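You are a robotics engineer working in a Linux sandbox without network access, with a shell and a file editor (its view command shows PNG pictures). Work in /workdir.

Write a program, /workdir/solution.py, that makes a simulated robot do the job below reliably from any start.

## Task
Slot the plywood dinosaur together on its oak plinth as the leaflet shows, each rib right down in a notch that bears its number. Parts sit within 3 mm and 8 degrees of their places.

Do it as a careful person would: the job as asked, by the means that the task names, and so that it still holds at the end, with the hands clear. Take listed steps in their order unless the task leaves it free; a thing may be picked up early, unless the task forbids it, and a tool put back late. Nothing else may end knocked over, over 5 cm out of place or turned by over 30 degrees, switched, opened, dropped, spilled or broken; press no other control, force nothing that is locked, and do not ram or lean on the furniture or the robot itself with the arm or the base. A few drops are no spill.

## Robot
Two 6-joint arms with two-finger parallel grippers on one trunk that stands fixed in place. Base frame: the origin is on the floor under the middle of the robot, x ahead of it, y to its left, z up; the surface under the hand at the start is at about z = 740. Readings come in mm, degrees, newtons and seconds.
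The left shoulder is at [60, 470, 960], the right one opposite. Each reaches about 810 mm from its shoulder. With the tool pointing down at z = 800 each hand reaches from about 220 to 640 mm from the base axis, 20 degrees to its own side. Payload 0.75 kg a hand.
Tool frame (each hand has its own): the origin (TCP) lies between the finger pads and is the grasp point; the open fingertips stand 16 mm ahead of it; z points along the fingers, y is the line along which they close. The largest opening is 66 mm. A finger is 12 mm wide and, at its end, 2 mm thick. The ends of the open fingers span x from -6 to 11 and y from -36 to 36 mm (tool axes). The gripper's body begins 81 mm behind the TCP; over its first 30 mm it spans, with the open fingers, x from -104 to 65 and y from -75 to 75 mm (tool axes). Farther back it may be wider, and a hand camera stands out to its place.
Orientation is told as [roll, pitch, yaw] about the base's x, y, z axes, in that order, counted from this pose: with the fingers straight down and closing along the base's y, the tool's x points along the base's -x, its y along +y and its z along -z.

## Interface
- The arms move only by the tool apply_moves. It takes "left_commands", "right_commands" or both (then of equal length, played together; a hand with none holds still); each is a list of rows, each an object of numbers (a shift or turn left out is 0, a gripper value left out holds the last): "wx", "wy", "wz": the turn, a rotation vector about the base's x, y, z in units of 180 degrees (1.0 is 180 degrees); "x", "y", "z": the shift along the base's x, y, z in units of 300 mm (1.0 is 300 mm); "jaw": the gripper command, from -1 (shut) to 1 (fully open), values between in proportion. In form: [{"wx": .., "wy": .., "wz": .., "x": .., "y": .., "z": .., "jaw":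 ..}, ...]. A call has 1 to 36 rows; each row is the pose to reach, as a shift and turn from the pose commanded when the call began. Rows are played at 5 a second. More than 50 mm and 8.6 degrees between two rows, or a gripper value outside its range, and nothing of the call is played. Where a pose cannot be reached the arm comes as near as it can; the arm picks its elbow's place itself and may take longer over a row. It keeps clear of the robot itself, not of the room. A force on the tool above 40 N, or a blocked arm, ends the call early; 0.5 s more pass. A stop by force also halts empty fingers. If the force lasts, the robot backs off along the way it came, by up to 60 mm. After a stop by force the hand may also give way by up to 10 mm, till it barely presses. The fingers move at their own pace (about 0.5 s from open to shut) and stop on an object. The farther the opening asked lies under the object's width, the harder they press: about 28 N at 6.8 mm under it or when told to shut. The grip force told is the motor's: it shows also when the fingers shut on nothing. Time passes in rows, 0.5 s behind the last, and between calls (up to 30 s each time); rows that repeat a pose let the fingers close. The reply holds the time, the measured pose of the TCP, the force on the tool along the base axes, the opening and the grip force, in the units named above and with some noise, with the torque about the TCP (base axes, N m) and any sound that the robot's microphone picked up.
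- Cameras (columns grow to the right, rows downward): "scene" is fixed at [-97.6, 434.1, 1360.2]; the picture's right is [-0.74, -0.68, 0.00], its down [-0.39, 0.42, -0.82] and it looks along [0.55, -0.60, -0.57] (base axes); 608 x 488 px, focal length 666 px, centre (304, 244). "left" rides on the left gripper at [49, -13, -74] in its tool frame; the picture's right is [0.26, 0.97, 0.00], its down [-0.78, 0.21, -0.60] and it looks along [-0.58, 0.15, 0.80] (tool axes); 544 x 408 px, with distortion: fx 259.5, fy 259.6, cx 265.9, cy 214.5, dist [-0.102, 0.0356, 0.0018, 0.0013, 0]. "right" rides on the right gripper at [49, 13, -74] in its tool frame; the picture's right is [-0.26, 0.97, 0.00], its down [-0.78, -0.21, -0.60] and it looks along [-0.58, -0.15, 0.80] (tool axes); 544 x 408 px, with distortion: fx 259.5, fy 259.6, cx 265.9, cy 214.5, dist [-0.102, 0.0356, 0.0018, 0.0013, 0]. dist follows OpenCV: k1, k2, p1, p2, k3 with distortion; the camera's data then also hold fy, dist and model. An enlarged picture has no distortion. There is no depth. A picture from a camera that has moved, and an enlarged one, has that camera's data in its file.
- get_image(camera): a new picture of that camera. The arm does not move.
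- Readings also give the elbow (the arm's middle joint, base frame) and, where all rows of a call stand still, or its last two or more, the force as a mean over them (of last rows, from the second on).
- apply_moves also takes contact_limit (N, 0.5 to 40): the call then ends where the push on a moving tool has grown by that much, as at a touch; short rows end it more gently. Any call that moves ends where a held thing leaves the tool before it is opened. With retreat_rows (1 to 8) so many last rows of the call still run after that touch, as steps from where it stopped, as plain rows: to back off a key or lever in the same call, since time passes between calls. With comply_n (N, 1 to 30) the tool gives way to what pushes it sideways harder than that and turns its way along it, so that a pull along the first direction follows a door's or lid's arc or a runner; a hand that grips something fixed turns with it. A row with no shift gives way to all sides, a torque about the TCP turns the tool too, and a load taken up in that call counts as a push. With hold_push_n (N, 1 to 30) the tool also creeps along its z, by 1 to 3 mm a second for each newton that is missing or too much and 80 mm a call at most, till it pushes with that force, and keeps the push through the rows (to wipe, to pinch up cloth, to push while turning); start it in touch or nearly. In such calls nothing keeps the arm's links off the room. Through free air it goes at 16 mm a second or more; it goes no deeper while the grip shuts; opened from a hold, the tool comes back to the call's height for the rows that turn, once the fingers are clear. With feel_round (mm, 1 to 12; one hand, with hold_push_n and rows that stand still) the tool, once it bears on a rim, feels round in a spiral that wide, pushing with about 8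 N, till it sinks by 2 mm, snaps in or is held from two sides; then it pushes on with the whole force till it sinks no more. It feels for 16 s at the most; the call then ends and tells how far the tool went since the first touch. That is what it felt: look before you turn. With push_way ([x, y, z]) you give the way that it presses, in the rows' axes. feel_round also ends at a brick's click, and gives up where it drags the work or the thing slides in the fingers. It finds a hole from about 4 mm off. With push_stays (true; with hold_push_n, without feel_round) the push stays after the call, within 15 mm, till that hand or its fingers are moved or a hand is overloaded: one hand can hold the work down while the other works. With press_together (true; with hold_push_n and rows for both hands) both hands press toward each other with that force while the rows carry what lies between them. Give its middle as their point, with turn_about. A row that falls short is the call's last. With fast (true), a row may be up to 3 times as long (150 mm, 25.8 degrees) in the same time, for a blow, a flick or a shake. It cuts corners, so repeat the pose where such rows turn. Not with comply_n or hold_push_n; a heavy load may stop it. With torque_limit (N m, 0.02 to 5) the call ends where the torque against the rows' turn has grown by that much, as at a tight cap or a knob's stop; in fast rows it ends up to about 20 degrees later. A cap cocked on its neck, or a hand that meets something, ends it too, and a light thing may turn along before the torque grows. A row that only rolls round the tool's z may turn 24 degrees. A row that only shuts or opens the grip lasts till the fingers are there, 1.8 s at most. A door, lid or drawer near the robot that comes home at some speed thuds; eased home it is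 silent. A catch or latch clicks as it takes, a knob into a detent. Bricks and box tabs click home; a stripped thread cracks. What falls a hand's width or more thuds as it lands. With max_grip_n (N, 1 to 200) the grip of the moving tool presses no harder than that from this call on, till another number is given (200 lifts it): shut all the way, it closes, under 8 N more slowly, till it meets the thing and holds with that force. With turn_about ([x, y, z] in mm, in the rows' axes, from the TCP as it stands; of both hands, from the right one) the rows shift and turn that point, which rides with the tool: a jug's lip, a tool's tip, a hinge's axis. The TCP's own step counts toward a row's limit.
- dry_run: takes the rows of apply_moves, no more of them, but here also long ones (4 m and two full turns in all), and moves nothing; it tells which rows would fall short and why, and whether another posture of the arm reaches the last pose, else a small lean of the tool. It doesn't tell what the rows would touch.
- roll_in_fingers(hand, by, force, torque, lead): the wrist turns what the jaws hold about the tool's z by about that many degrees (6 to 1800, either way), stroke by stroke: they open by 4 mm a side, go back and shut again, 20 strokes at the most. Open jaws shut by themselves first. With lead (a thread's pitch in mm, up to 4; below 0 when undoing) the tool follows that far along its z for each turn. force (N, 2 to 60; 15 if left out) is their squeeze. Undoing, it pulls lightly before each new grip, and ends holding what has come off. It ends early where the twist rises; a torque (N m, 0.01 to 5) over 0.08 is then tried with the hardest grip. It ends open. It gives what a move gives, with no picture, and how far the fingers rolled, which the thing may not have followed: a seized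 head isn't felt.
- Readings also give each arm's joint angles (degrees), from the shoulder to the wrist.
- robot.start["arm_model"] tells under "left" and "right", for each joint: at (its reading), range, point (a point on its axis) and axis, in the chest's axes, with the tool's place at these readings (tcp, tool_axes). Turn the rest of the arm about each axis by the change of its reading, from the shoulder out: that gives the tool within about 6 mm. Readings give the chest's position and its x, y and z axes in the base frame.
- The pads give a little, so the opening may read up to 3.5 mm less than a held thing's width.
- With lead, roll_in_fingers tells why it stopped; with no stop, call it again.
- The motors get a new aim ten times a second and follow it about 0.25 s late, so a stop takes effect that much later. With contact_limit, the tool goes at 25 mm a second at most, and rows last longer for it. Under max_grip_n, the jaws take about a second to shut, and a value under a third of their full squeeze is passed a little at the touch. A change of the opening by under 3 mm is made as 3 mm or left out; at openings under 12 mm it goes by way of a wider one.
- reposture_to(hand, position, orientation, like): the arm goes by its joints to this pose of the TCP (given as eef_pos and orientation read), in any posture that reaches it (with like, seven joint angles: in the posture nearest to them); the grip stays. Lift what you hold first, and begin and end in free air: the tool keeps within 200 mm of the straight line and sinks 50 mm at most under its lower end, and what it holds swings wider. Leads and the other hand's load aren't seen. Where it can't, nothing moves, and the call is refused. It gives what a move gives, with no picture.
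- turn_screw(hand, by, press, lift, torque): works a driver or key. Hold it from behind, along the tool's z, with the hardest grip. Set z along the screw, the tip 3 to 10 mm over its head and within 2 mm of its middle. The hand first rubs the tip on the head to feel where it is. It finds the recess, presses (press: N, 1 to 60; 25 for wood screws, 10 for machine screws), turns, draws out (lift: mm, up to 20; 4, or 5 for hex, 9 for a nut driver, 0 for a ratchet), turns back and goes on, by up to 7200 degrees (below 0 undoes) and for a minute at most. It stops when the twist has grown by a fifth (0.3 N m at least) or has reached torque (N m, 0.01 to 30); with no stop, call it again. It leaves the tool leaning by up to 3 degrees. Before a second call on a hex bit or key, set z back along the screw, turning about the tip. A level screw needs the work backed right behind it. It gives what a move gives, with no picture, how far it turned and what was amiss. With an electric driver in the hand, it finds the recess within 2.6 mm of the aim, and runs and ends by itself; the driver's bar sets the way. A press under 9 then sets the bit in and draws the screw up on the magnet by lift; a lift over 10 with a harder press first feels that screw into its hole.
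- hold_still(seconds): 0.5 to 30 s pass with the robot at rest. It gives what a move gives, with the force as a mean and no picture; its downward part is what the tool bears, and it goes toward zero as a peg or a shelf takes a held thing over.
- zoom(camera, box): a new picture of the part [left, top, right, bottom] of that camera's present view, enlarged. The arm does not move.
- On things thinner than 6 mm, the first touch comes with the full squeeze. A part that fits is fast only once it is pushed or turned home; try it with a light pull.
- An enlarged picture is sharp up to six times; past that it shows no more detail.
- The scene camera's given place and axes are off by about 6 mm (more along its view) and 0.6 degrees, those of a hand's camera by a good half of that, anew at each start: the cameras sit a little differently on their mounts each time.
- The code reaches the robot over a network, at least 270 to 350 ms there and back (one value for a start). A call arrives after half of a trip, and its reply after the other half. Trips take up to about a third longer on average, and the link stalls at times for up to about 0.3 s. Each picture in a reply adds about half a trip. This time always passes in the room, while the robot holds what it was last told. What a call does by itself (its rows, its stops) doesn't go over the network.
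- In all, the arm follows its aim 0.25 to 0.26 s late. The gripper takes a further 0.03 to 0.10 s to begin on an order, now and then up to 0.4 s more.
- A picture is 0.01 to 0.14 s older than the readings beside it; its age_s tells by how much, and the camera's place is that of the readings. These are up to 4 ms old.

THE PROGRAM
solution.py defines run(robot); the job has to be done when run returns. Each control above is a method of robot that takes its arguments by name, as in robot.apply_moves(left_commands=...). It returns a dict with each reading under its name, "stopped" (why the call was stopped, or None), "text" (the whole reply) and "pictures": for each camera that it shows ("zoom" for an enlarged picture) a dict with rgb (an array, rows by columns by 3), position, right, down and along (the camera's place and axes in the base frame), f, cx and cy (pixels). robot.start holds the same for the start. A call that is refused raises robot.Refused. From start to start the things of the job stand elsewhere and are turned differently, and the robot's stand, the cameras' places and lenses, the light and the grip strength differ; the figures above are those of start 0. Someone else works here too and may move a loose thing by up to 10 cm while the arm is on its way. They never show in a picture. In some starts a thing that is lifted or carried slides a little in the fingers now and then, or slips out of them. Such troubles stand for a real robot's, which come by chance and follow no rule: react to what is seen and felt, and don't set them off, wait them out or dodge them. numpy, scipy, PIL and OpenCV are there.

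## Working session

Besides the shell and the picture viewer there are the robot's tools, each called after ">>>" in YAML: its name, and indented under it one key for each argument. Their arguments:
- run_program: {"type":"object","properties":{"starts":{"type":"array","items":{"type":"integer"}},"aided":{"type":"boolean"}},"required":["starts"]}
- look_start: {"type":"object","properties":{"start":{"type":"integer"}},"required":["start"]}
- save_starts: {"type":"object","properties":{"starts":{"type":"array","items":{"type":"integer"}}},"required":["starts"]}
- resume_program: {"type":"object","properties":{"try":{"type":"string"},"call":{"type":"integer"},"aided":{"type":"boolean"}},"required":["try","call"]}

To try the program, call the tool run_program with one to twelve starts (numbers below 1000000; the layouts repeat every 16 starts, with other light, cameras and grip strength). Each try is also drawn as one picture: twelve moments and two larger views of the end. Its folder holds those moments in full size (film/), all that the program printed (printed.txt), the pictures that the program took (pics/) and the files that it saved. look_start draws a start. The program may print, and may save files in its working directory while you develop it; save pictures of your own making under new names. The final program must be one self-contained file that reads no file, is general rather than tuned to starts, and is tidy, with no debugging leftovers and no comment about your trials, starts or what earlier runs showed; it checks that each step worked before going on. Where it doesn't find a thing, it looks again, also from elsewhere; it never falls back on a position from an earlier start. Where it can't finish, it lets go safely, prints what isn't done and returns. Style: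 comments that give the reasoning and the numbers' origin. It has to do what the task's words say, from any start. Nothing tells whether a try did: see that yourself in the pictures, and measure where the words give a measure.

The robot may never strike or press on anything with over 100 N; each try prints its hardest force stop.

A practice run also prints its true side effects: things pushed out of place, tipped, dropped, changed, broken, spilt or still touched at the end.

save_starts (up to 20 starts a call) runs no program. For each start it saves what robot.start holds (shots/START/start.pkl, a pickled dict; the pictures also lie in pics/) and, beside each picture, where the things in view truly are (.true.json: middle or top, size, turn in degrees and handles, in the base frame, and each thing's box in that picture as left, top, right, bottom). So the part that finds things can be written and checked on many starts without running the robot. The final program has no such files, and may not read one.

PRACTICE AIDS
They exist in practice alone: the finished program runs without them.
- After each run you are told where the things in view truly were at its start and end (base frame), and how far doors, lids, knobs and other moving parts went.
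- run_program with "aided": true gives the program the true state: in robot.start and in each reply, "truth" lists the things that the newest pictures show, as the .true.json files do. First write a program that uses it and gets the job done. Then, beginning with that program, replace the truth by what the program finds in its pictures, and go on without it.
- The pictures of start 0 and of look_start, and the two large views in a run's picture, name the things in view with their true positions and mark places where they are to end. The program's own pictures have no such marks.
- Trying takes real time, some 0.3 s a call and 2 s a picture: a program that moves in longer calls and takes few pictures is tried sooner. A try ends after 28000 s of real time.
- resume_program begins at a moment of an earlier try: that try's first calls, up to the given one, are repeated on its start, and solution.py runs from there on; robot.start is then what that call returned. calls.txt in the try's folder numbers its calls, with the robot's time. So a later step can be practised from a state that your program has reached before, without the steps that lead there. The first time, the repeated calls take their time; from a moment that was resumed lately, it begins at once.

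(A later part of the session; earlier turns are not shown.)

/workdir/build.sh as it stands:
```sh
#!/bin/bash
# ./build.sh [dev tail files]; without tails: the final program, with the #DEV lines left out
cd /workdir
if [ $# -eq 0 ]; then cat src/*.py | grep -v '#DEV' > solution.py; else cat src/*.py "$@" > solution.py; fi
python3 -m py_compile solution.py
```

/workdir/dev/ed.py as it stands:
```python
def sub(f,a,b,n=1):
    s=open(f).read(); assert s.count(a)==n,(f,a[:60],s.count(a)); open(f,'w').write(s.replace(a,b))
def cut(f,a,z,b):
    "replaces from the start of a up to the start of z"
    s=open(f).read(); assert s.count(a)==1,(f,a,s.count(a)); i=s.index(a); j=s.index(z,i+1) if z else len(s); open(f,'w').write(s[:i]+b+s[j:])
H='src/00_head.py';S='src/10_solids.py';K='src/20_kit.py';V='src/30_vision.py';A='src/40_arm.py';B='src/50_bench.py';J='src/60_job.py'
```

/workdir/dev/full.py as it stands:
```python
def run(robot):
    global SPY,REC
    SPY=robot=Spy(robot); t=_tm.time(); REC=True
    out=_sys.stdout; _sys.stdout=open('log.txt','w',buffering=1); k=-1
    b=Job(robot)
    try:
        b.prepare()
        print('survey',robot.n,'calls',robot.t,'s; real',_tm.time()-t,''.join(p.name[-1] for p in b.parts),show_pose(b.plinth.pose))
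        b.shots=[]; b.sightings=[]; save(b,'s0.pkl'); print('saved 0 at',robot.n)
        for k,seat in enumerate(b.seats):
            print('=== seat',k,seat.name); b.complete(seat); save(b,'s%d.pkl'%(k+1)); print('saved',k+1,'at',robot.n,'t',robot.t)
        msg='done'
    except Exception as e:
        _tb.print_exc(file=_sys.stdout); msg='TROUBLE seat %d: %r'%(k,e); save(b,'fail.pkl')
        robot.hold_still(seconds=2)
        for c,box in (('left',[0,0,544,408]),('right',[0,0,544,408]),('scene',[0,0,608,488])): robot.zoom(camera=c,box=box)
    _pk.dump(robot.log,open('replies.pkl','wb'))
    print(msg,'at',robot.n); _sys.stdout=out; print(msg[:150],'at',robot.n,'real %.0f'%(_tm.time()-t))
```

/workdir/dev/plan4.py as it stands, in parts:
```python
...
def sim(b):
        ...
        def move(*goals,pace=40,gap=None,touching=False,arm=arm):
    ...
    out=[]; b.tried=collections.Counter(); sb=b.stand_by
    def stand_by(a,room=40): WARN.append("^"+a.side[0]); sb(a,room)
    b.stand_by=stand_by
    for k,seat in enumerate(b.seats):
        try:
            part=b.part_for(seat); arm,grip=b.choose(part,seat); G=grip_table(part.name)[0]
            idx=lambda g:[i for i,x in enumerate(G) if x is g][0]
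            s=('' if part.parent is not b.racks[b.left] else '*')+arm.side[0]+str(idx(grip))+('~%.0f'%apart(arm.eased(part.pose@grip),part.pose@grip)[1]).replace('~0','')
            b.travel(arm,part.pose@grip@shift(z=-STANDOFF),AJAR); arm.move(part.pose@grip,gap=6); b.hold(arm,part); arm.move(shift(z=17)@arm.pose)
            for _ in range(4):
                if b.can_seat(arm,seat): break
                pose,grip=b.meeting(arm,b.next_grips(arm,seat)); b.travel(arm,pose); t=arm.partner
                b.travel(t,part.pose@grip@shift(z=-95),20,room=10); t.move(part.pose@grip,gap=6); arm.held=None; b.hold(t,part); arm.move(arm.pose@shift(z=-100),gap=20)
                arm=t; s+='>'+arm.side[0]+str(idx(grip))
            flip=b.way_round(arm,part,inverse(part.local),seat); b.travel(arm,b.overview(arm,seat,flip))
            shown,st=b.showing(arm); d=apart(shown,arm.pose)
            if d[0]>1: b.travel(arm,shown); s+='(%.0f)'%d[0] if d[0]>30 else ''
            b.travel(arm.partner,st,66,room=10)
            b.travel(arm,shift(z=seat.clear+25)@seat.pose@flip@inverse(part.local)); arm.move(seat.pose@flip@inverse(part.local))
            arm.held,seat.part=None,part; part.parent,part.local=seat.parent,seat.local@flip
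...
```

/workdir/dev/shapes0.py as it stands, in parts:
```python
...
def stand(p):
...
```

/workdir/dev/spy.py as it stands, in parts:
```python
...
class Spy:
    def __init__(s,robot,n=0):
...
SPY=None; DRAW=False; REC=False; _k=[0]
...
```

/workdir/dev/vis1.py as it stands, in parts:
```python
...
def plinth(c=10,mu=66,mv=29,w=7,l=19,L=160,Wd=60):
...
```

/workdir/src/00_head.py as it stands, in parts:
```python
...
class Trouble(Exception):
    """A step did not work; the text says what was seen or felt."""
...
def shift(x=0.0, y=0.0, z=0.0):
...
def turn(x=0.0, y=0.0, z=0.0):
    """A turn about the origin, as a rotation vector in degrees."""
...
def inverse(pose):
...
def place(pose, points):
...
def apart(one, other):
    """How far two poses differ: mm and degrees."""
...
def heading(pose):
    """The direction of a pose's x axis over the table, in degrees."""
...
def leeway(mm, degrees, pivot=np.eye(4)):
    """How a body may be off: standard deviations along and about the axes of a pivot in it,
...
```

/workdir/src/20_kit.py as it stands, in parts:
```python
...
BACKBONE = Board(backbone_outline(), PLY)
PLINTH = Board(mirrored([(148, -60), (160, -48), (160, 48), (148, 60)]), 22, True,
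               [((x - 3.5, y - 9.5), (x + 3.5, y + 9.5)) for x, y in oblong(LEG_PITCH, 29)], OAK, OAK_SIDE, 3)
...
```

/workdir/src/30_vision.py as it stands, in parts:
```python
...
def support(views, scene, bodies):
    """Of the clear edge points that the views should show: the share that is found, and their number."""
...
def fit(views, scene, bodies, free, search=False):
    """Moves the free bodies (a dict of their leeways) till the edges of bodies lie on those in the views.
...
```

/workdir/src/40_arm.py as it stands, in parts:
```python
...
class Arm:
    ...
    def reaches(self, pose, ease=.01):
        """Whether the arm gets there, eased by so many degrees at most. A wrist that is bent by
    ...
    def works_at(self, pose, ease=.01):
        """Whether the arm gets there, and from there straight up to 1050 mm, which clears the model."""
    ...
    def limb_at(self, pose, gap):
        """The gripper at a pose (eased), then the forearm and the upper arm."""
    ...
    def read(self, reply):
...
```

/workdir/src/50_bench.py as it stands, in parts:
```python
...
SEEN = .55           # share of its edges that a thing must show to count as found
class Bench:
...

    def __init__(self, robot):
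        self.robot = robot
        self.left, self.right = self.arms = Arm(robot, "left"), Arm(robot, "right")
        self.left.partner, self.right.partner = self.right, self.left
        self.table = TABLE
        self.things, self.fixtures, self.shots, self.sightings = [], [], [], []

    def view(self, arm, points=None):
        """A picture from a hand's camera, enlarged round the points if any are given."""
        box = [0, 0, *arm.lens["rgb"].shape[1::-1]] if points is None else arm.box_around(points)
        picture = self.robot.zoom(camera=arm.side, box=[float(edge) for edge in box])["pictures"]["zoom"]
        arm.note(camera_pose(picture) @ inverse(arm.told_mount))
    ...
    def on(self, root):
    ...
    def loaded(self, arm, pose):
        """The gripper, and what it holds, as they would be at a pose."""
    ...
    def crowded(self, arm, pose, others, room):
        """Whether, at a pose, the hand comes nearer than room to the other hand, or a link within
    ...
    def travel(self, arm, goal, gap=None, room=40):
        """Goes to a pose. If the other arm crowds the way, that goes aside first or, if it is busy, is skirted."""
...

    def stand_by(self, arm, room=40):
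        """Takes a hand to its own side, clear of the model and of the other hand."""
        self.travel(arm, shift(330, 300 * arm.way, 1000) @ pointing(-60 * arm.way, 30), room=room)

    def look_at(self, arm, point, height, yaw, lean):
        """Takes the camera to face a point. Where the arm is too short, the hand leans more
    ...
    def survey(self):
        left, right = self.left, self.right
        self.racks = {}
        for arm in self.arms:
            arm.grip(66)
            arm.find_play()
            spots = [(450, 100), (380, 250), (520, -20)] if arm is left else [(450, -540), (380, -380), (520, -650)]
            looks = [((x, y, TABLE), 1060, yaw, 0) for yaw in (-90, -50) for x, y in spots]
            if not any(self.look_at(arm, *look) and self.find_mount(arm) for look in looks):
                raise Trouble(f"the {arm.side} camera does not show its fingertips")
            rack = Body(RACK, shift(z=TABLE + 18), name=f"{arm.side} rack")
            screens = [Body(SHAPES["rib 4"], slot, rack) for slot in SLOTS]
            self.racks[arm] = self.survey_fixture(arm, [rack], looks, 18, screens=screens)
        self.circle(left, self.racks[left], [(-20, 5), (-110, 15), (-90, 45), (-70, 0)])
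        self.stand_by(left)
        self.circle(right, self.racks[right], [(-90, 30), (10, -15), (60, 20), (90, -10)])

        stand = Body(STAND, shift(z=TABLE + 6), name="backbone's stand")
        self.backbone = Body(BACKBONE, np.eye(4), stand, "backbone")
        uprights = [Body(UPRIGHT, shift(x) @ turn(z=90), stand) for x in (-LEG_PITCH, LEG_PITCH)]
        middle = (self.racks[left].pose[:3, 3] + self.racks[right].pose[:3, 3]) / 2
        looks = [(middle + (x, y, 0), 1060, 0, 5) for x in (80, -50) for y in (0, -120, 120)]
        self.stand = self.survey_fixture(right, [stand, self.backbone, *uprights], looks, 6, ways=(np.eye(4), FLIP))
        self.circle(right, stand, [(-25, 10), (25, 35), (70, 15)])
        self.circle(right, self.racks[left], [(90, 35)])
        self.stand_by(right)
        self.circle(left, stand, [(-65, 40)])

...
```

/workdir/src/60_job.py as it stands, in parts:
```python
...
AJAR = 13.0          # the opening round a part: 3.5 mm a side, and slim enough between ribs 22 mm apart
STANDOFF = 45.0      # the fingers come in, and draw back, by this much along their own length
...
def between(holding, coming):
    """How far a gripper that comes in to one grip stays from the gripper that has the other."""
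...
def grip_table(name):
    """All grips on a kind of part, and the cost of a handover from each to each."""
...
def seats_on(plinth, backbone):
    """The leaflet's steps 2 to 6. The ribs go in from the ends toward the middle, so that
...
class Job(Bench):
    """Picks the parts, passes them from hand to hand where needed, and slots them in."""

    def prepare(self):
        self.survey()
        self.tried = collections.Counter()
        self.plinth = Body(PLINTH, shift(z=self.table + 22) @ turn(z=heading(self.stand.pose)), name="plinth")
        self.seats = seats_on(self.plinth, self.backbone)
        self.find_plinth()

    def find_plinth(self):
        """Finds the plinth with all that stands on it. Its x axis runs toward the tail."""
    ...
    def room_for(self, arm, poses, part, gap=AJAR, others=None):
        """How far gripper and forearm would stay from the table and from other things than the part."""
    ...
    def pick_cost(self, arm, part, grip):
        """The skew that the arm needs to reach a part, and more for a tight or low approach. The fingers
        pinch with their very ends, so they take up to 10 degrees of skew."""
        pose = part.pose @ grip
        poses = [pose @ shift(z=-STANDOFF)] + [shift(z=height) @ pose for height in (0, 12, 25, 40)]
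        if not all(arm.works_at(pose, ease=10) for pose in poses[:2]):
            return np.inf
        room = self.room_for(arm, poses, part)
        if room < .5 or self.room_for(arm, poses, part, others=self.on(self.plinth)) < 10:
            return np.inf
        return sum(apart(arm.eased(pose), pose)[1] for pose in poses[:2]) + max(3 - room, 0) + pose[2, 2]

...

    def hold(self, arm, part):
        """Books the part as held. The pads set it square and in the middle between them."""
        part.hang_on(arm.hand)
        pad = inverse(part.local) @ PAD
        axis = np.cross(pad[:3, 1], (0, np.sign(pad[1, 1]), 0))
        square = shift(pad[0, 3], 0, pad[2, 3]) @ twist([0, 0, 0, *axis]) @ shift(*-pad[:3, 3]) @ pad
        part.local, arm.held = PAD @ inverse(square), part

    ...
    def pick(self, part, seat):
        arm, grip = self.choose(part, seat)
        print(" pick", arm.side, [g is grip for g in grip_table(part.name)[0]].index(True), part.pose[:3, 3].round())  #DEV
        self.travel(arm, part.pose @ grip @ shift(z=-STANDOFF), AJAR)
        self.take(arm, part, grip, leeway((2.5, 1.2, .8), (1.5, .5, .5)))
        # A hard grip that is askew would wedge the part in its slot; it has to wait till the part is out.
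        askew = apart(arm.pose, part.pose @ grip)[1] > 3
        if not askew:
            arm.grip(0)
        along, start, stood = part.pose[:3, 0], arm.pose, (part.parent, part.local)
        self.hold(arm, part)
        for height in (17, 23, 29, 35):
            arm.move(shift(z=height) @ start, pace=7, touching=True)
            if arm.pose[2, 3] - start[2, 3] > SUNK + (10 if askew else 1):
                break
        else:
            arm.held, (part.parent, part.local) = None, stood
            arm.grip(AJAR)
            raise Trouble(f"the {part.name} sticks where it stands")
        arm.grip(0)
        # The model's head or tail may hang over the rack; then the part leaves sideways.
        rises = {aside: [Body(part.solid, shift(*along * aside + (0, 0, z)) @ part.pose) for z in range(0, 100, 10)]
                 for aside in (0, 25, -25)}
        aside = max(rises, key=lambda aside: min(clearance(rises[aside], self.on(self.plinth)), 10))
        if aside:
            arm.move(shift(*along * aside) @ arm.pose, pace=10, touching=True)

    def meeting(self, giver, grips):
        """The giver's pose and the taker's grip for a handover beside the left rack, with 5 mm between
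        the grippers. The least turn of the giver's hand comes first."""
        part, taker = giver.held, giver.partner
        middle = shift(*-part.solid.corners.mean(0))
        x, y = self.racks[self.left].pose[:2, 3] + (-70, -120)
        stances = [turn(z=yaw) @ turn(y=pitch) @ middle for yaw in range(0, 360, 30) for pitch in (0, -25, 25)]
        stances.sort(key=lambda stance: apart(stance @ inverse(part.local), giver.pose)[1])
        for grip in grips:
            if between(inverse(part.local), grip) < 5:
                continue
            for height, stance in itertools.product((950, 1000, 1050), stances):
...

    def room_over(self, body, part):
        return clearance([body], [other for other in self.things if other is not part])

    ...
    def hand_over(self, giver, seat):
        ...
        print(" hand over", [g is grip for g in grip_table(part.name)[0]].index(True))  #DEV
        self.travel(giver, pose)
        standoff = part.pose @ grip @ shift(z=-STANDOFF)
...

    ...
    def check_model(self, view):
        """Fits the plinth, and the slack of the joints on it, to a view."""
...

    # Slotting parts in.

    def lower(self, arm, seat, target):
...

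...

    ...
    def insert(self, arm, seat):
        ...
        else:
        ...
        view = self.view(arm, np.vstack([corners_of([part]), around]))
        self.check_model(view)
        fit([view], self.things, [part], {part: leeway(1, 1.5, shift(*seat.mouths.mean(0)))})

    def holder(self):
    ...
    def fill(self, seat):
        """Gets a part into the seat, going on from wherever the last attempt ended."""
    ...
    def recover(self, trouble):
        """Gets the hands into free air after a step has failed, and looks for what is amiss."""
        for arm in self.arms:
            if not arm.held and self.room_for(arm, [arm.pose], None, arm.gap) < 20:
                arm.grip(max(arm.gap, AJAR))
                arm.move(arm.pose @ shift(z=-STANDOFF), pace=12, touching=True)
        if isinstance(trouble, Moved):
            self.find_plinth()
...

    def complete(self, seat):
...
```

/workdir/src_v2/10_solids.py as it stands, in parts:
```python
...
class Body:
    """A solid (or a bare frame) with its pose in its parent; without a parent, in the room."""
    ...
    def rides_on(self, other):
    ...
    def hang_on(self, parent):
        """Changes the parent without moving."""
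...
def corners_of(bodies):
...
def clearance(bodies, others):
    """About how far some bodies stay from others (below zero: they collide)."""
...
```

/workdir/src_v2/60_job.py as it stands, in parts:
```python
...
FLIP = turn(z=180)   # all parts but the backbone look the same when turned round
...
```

View /workdir/start0/pics/000_scene.png

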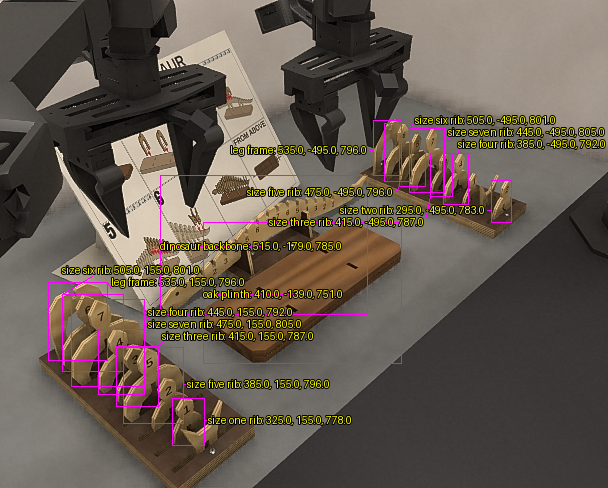

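```bash
cd /workdir; cp -r src src_v3; cat > /tmp/e.py <<'EOF'
exec(open('dev/ed.py').read())
# handover grips with penalty
cut(J,'    def meeting(self, giver, grips):','    def room_over(','''    def meeting(self, giver, grip):
        """The giver's pose for a handover beside the left rack, with 5 mm between the grippers; or None.
        The least turn of the giver's hand comes first."""
        part, taker = giver.held, giver.partner
        if between(inverse(part.local), grip) < 5:
            return None
        middle = shift(*-part.solid.corners.mean(0))
        x, y = self.racks[self.left].pose[:2, 3] + (-70, -120)
        stances = [turn(z=yaw) @ turn(y=pitch) @ middle for yaw in range(0, 360, 30) for pitch in (0, -25, 25)]
        stances.sort(key=lambda stance: apart(stance @ inverse(part.local), giver.pose)[1])
        others = [body for body in self.things if body is not part]
        for height, stance in itertools.product((950, 1000, 1050), stances):
            mine, other = (shift(x, y, height) @ stance @ hand for hand in (inverse(part.local), grip))
            if (all(arm.reaches(pose @ shift(z=-back)) for arm, pose in ((giver, mine), (taker, other))
                    for back in (0, 100))
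                    and min(self.room_for(giver, [mine], part), self.room_for(taker, [other], part)) > 25
                    and clearance([Body(part.solid, mine @ part.local)], others) > 20
                    and not any(self.crowded(giver, mine, taker.limb_at(other @ shift(z=-back), 20), -np.inf)
                                for back in (0, 100))):
                return mine
        return None

''')
cut(J,'    def room_over(','        self.travel(giver, pose)','''    def choose_meeting(self, giver, seat):
        """The giver's pose, and the cheapest grip in which the other hand can take the part on."""
        part, taker = giver.held, giver.partner
        costs, grips = self.costs(part, seat)[taker], grip_table(part.name)[0]
        costs = costs + [3 * self.tried[part, taker, rank] for rank in range(len(grips))]
        for rank in np.argsort(costs, kind="stable"):
            pose = self.meeting(giver, grips[rank]) if costs[rank] < np.inf else None
            if pose is not None:
                self.tried[part, taker, rank] += 1
                return pose, grips[rank]
        raise Trouble(f"there is no way to pass the {part.name} on")

    def hand_over(self, giver, seat):
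        part, taker = giver.held, giver.partner
        pose, grip = self.choose_meeting(giver, seat)
        print(" hand over", [g is grip for g in grip_table(part.name)[0]].index(True))  #DEV
''')
sub(J,'''        if room < .5 or self.room_for(arm, poses, part, others=self.on(self.plinth)) < 10:
            return np.inf
''','''        spared = [] if part.rides_on(self.plinth) else self.on(self.plinth)
        if room < .5 or self.room_for(arm, poses, part, others=spared) < 10:
            return np.inf
''')
sub(J,'''        self.check_model(view)
        fit([view], self.things, [part], {part: leeway(1, 1.5, shift(*seat.mouths.mean(0)))})
''','''        self.check_model(view)
        self.check_seat(seat, [view])
''')
sub(J,'''    # Slotting parts in.
''','''    def check_seat(self, seat, views):
        """Measures how a part sits. One that is off by more than the task allows loses its seat."""
        part, mouth = seat.part, shift(*seat.mouths.mean(0))
        before = part.local
        for slack, search in ((leeway(1, 1.5, mouth), False), (leeway((2, 2, 5), 4, mouth), True)):
            part.local = before
            fit(views, self.things, [part], {part: slack}, search)
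            if support(views, self.things, [part])[0] > SEEN - .1:
                break
        else:
            part.local = before
            raise Trouble(f"the {part.name} does not show in its seat")
        middle = shift(z=part.solid.box[1, 1] / 2)
        mm, degrees = min((apart(seat.pose @ flip @ middle, part.pose @ middle) for flip in (np.eye(4), FLIP)),
                          key=lambda off: off[1])
        print("  sits %.1f mm %.1f deg" % (mm, degrees))  #DEV
        if mm > 3 or degrees > 8:
            seat.part = None
            raise Trouble(f"the {part.name} sits {mm:.0f} mm and {degrees:.0f} degrees off its place")

    # Slotting parts in.
''')
open(J,'a').write('')
EOF
python3 /tmp/e.py; sed -i 's/b.meeting(arm,b.next_grips(arm,seat))/b.choose_meeting(arm,seat)/' dev/plan4.py; tail -25 src/60_job.py; cat dev/plan0.py | head -50; ls runs/035_start100 runs/035_start100/film
```

```text
                arm.move(arm.pose @ shift(z=-STANDOFF), pace=12, touching=True)
        if isinstance(trouble, Moved):
            self.find_plinth()
        elif self.holder():
            self.inspect(self.holder())
        else:
            for arm in self.arms:
                self.stand_by(arm)

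    def complete(self, seat):
        trouble = None
        for _ in range(8):
            try:
                if trouble:
                    self.recover(trouble)
                return seat.part or self.fill(seat)
            except Dropped:  #DEV
                raise  #DEV
            except Trouble as new:
                trouble = new
                print(f"{seat.name}: {trouble}")
                print("   !! trouble at", SPY.n)  #DEV
        raise trouble


exec(open('/workdir/dev/off.py').read())
import pickle, sys, time
LAY=pickle.load(open('/workdir/dev/layouts.pkl','rb'))
class R: pass
def world(s,dp=(0,0,0)):
    r=R(); r.start=pickle.load(open(f'/workdir/shots/{s}/start.pkl','rb'))
    b=Job(r); l=LAY[s]; x,y,_=l['leg']
    b.racks={b.left:Body(RACK,shift(x-120,y,758),name='left rack'),b.right:Body(RACK,shift(x-120,y-650,758),name='right rack')}
    b.stand=Body(STAND,shift(x-20,y-325,746)@turn(z=-90),name='stand')
    b.backbone=Body(BACKBONE,np.eye(4),b.stand,'backbone')
    ups=[Body(UPRIGHT,shift(x)@turn(z=90),b.stand,'up') for x in (-66,66)]
    nm=lambda c:{'s':'spike','l':'leg frame'}.get(c,'rib '+c)
    b.parts=[Body(SHAPES[nm(c)],shift(x,0,-SUNK)@turn(z=90),rack,nm(c)) for rack,o in zip(b.racks.values(),('s1253476l','2s143756l')) for c,x in zip(o,RACK_SLOTS)]
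    (px,py,_),yaw=l['plinth']; yaw=yaw-180 if yaw>0 else yaw
    b.plinth=Body(PLINTH,shift(px+dp[0],py+dp[1],762)@turn(z=yaw+dp[2]),name='plinth')
    b.things=[*b.racks.values(),b.stand,b.backbone,*ups,*b.parts,b.plinth]
    b.seats=seats_on(b.plinth,b.backbone)
    return b
runs/035_start100:
calls.txt
film
film.png
fits
log.txt
pics
printed.txt
replies.pkl
s0.pkl
s1.pkl
s10.pkl
s11.pkl
s12.pkl
s13.pkl
s14.pkl
s15.pkl
s16.pkl
s17.pkl
s18.pkl
s19.pkl
s2.pkl
s3.pkl
s4.pkl
s5.pkl
s6.pkl
s7.pkl
s8.pkl
s9.pkl
solution.py

runs/035_start100/film:
00_0s.png
01_39s.png
02_83s.png
03_183s.png
04_260s.png
05_360s.png
06_501s.png
07_684s.png
08_892s.png
09_1104s.png
10_1290s.png
11_1467s.png
```

```bash
cd /workdir; cat > /tmp/e.py <<'EOF'
exec(open('dev/ed.py').read())
cut(J,'    def complete(self, seat):','','''    def complete(self, seat):
        """Fills a seat or, if it has its part, makes sure of that. A failed step is tried anew."""
        trouble = None
        for _ in range(8):
            try:
                if trouble:
                    self.recover(trouble)
                return self.check_seat(seat, self.views_of([seat])) if seat.part else self.fill(seat)
            except Dropped:  #DEV
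                raise  #DEV
            except Trouble as new:
                trouble = new
                print(f"{seat.name}: {trouble}")
                print("   !! trouble at", SPY.n)  #DEV
        raise trouble

    def review(self):
        """Measures the finished model, half by half, and goes back to any part that does not sit well."""
        for seats in (self.seats[:10], self.seats[10:]):
            views = self.views_of(seats)
            for seat in seats:
                try:
                    self.check_seat(seat, views)
                except Trouble as trouble:
                    print(f"{seat.name}: {trouble}")
                    self.complete(seat)

    def put_down(self, arm):
        """Lowers the part onto the table between the racks, where there is most room, and lets go."""
        part = arm.held
        others = [body for body in self.things if body is not part]
        spots = np.linspace(*(place(rack.pose, (-90, 0, 0)) for rack in self.racks.values()), 14)
        poses = [shift(x, y, self.table) @ turn(z=yaw) @ inverse(part.local)
                 for x, y, _ in spots for yaw in range(0, 360, 45)]
        poses = [pose for pose in poses if arm.works_at(pose, ease=10)]
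        if not poses:
            raise Trouble(f"there is no place to put the {part.name} down")
        pose = max(poses, key=lambda pose: clearance(self.loaded(arm, pose), others))
        self.travel(arm, shift(z=20) @ pose)
        arm.move(pose, pace=6, touching=True)
        part.hang_on(None)
        arm.held = None
        self.back_off(arm)

    def leave(self):
        """Ends with empty hands, well clear of everything."""
        for arm in self.arms:
            if arm.held:
                self.put_down(arm)
        for arm in self.arms:
            self.stand_by(arm, height=1060)


def run(robot):
    job = Job(robot)
    try:
        job.prepare()
        for seat in job.seats:
            job.complete(seat)
        job.review()
        print("The dinosaur is complete.")
    except (Trouble, robot.Refused) as trouble:
        print(f"The dinosaur is not complete: {trouble}.")
        print("Not in place:", ", ".join(seat.name for seat in job.seats if not seat.part) or "see above")
    try:
        job.leave()
    except (Trouble, robot.Refused) as trouble:
        print(f"The hands may not be clear: {trouble}.")
''')
sub(J,'''    def prepare(self):
        self.survey()
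        self.tried = collections.Counter()
        self.plinth = Body(PLINTH, shift(z=self.table + 22) @ turn(z=heading(self.stand.pose)), name="plinth")
        self.seats = seats_on(self.plinth, self.backbone)
        self.find_plinth()
''','''    def __init__(self, robot):
        super().__init__(robot)
        self.plinth = Body(PLINTH, name="plinth")
        self.seats = seats_on(self.plinth, self.backbone)
        self.tried = collections.Counter()

    def prepare(self):
        self.survey()
        self.plinth.local = shift(z=self.table + 22) @ turn(z=heading(self.stand.pose))
        self.find_plinth()
''')
sub(B,'''        self.things, self.fixtures, self.shots, self.sightings = [], [], [], []
''','''        self.things, self.fixtures, self.shots, self.sightings = [], [], [], []
        self.racks, self.stand, self.parts = {}, None, []
        self.backbone = Body(BACKBONE, name="backbone")
''')
sub(B,'''        self.racks = {}
        for arm''','''        for arm''')
sub(B,'''        self.backbone = Body(BACKBONE, np.eye(4), stand, "backbone")
''','''        self.backbone.parent = stand
''')
sub(B,'''    def stand_by(self, arm, room=40):''','''    def stand_by(self, arm, room=40, height=1000):''')
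sub(B,'shift(330, 300 * arm.way, 1000)','shift(330, 300 * arm.way, height)')
sub(J,'''            if not arm.held and self.room_for(arm, [arm.pose], None, arm.gap) < 20:
                arm.grip(max(arm.gap, AJAR))
                arm.move(arm.pose @ shift(z=-STANDOFF), pace=12, touching=True)
''','''            if not arm.held and self.room_for(arm, [arm.pose], None, arm.gap) < 20:
                self.back_off(arm)
''')
sub(J,'''        arm.grip(AJAR)
        arm.move(arm.pose @ shift(z=-STANDOFF), pace=12, touching=True)
        view =''','''        self.back_off(arm)
        view =''')
sub(J,'''    def hold(self, arm, part):''','''    def back_off(self, arm):
        """Opens the fingers and draws them back along their length."""
        arm.grip(max(arm.gap, AJAR))
        arm.move(arm.pose @ shift(z=-STANDOFF), pace=12, touching=True)

    def hold(self, arm, part):''')
sub(J,'''    def check_seat(self, seat, views):''','''    def views_of(self, seats):
        """Two views of the parts in some seats, aslant from the head's and from the tail's side."""
        arm, corners = self.right, corners_of([seat.part for seat in seats])
        middle = (corners.min(0) + corners.max(0)) / 2
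        views = [self.view(arm, corners) for yaw in (-35, 35) if self.look_at(arm, middle, 980, yaw, 30)]
        if not views:
            raise Trouble("the camera cannot get a view of the model")
        self.check_model(views[-1])
        return views

    def check_seat(self, seat, views):''')
sub('dev/full.py',"        msg='done'","        print('=== review'); b.review(); b.leave(); msg='done'")
EOF
python3 /tmp/e.py; sed -i 's/def stand_by(a,room=40): WARN/def stand_by(a,room=40,height=0): WARN/' dev/plan4.py; ./build.sh dev/spy.py dev/full.py; timeout 500 python3 dev/plan4.py 9
```

```text
9 *l11~8>r1^l r0 r0 *r0^l^l *r2^l *l13>r0^r^l *l13>r0^l *r2^l r1 r0 r6 r0!r26/20 r0 r0 r0 *l11~1>r0 *l11>r0 r0 *r0^l 54s
```

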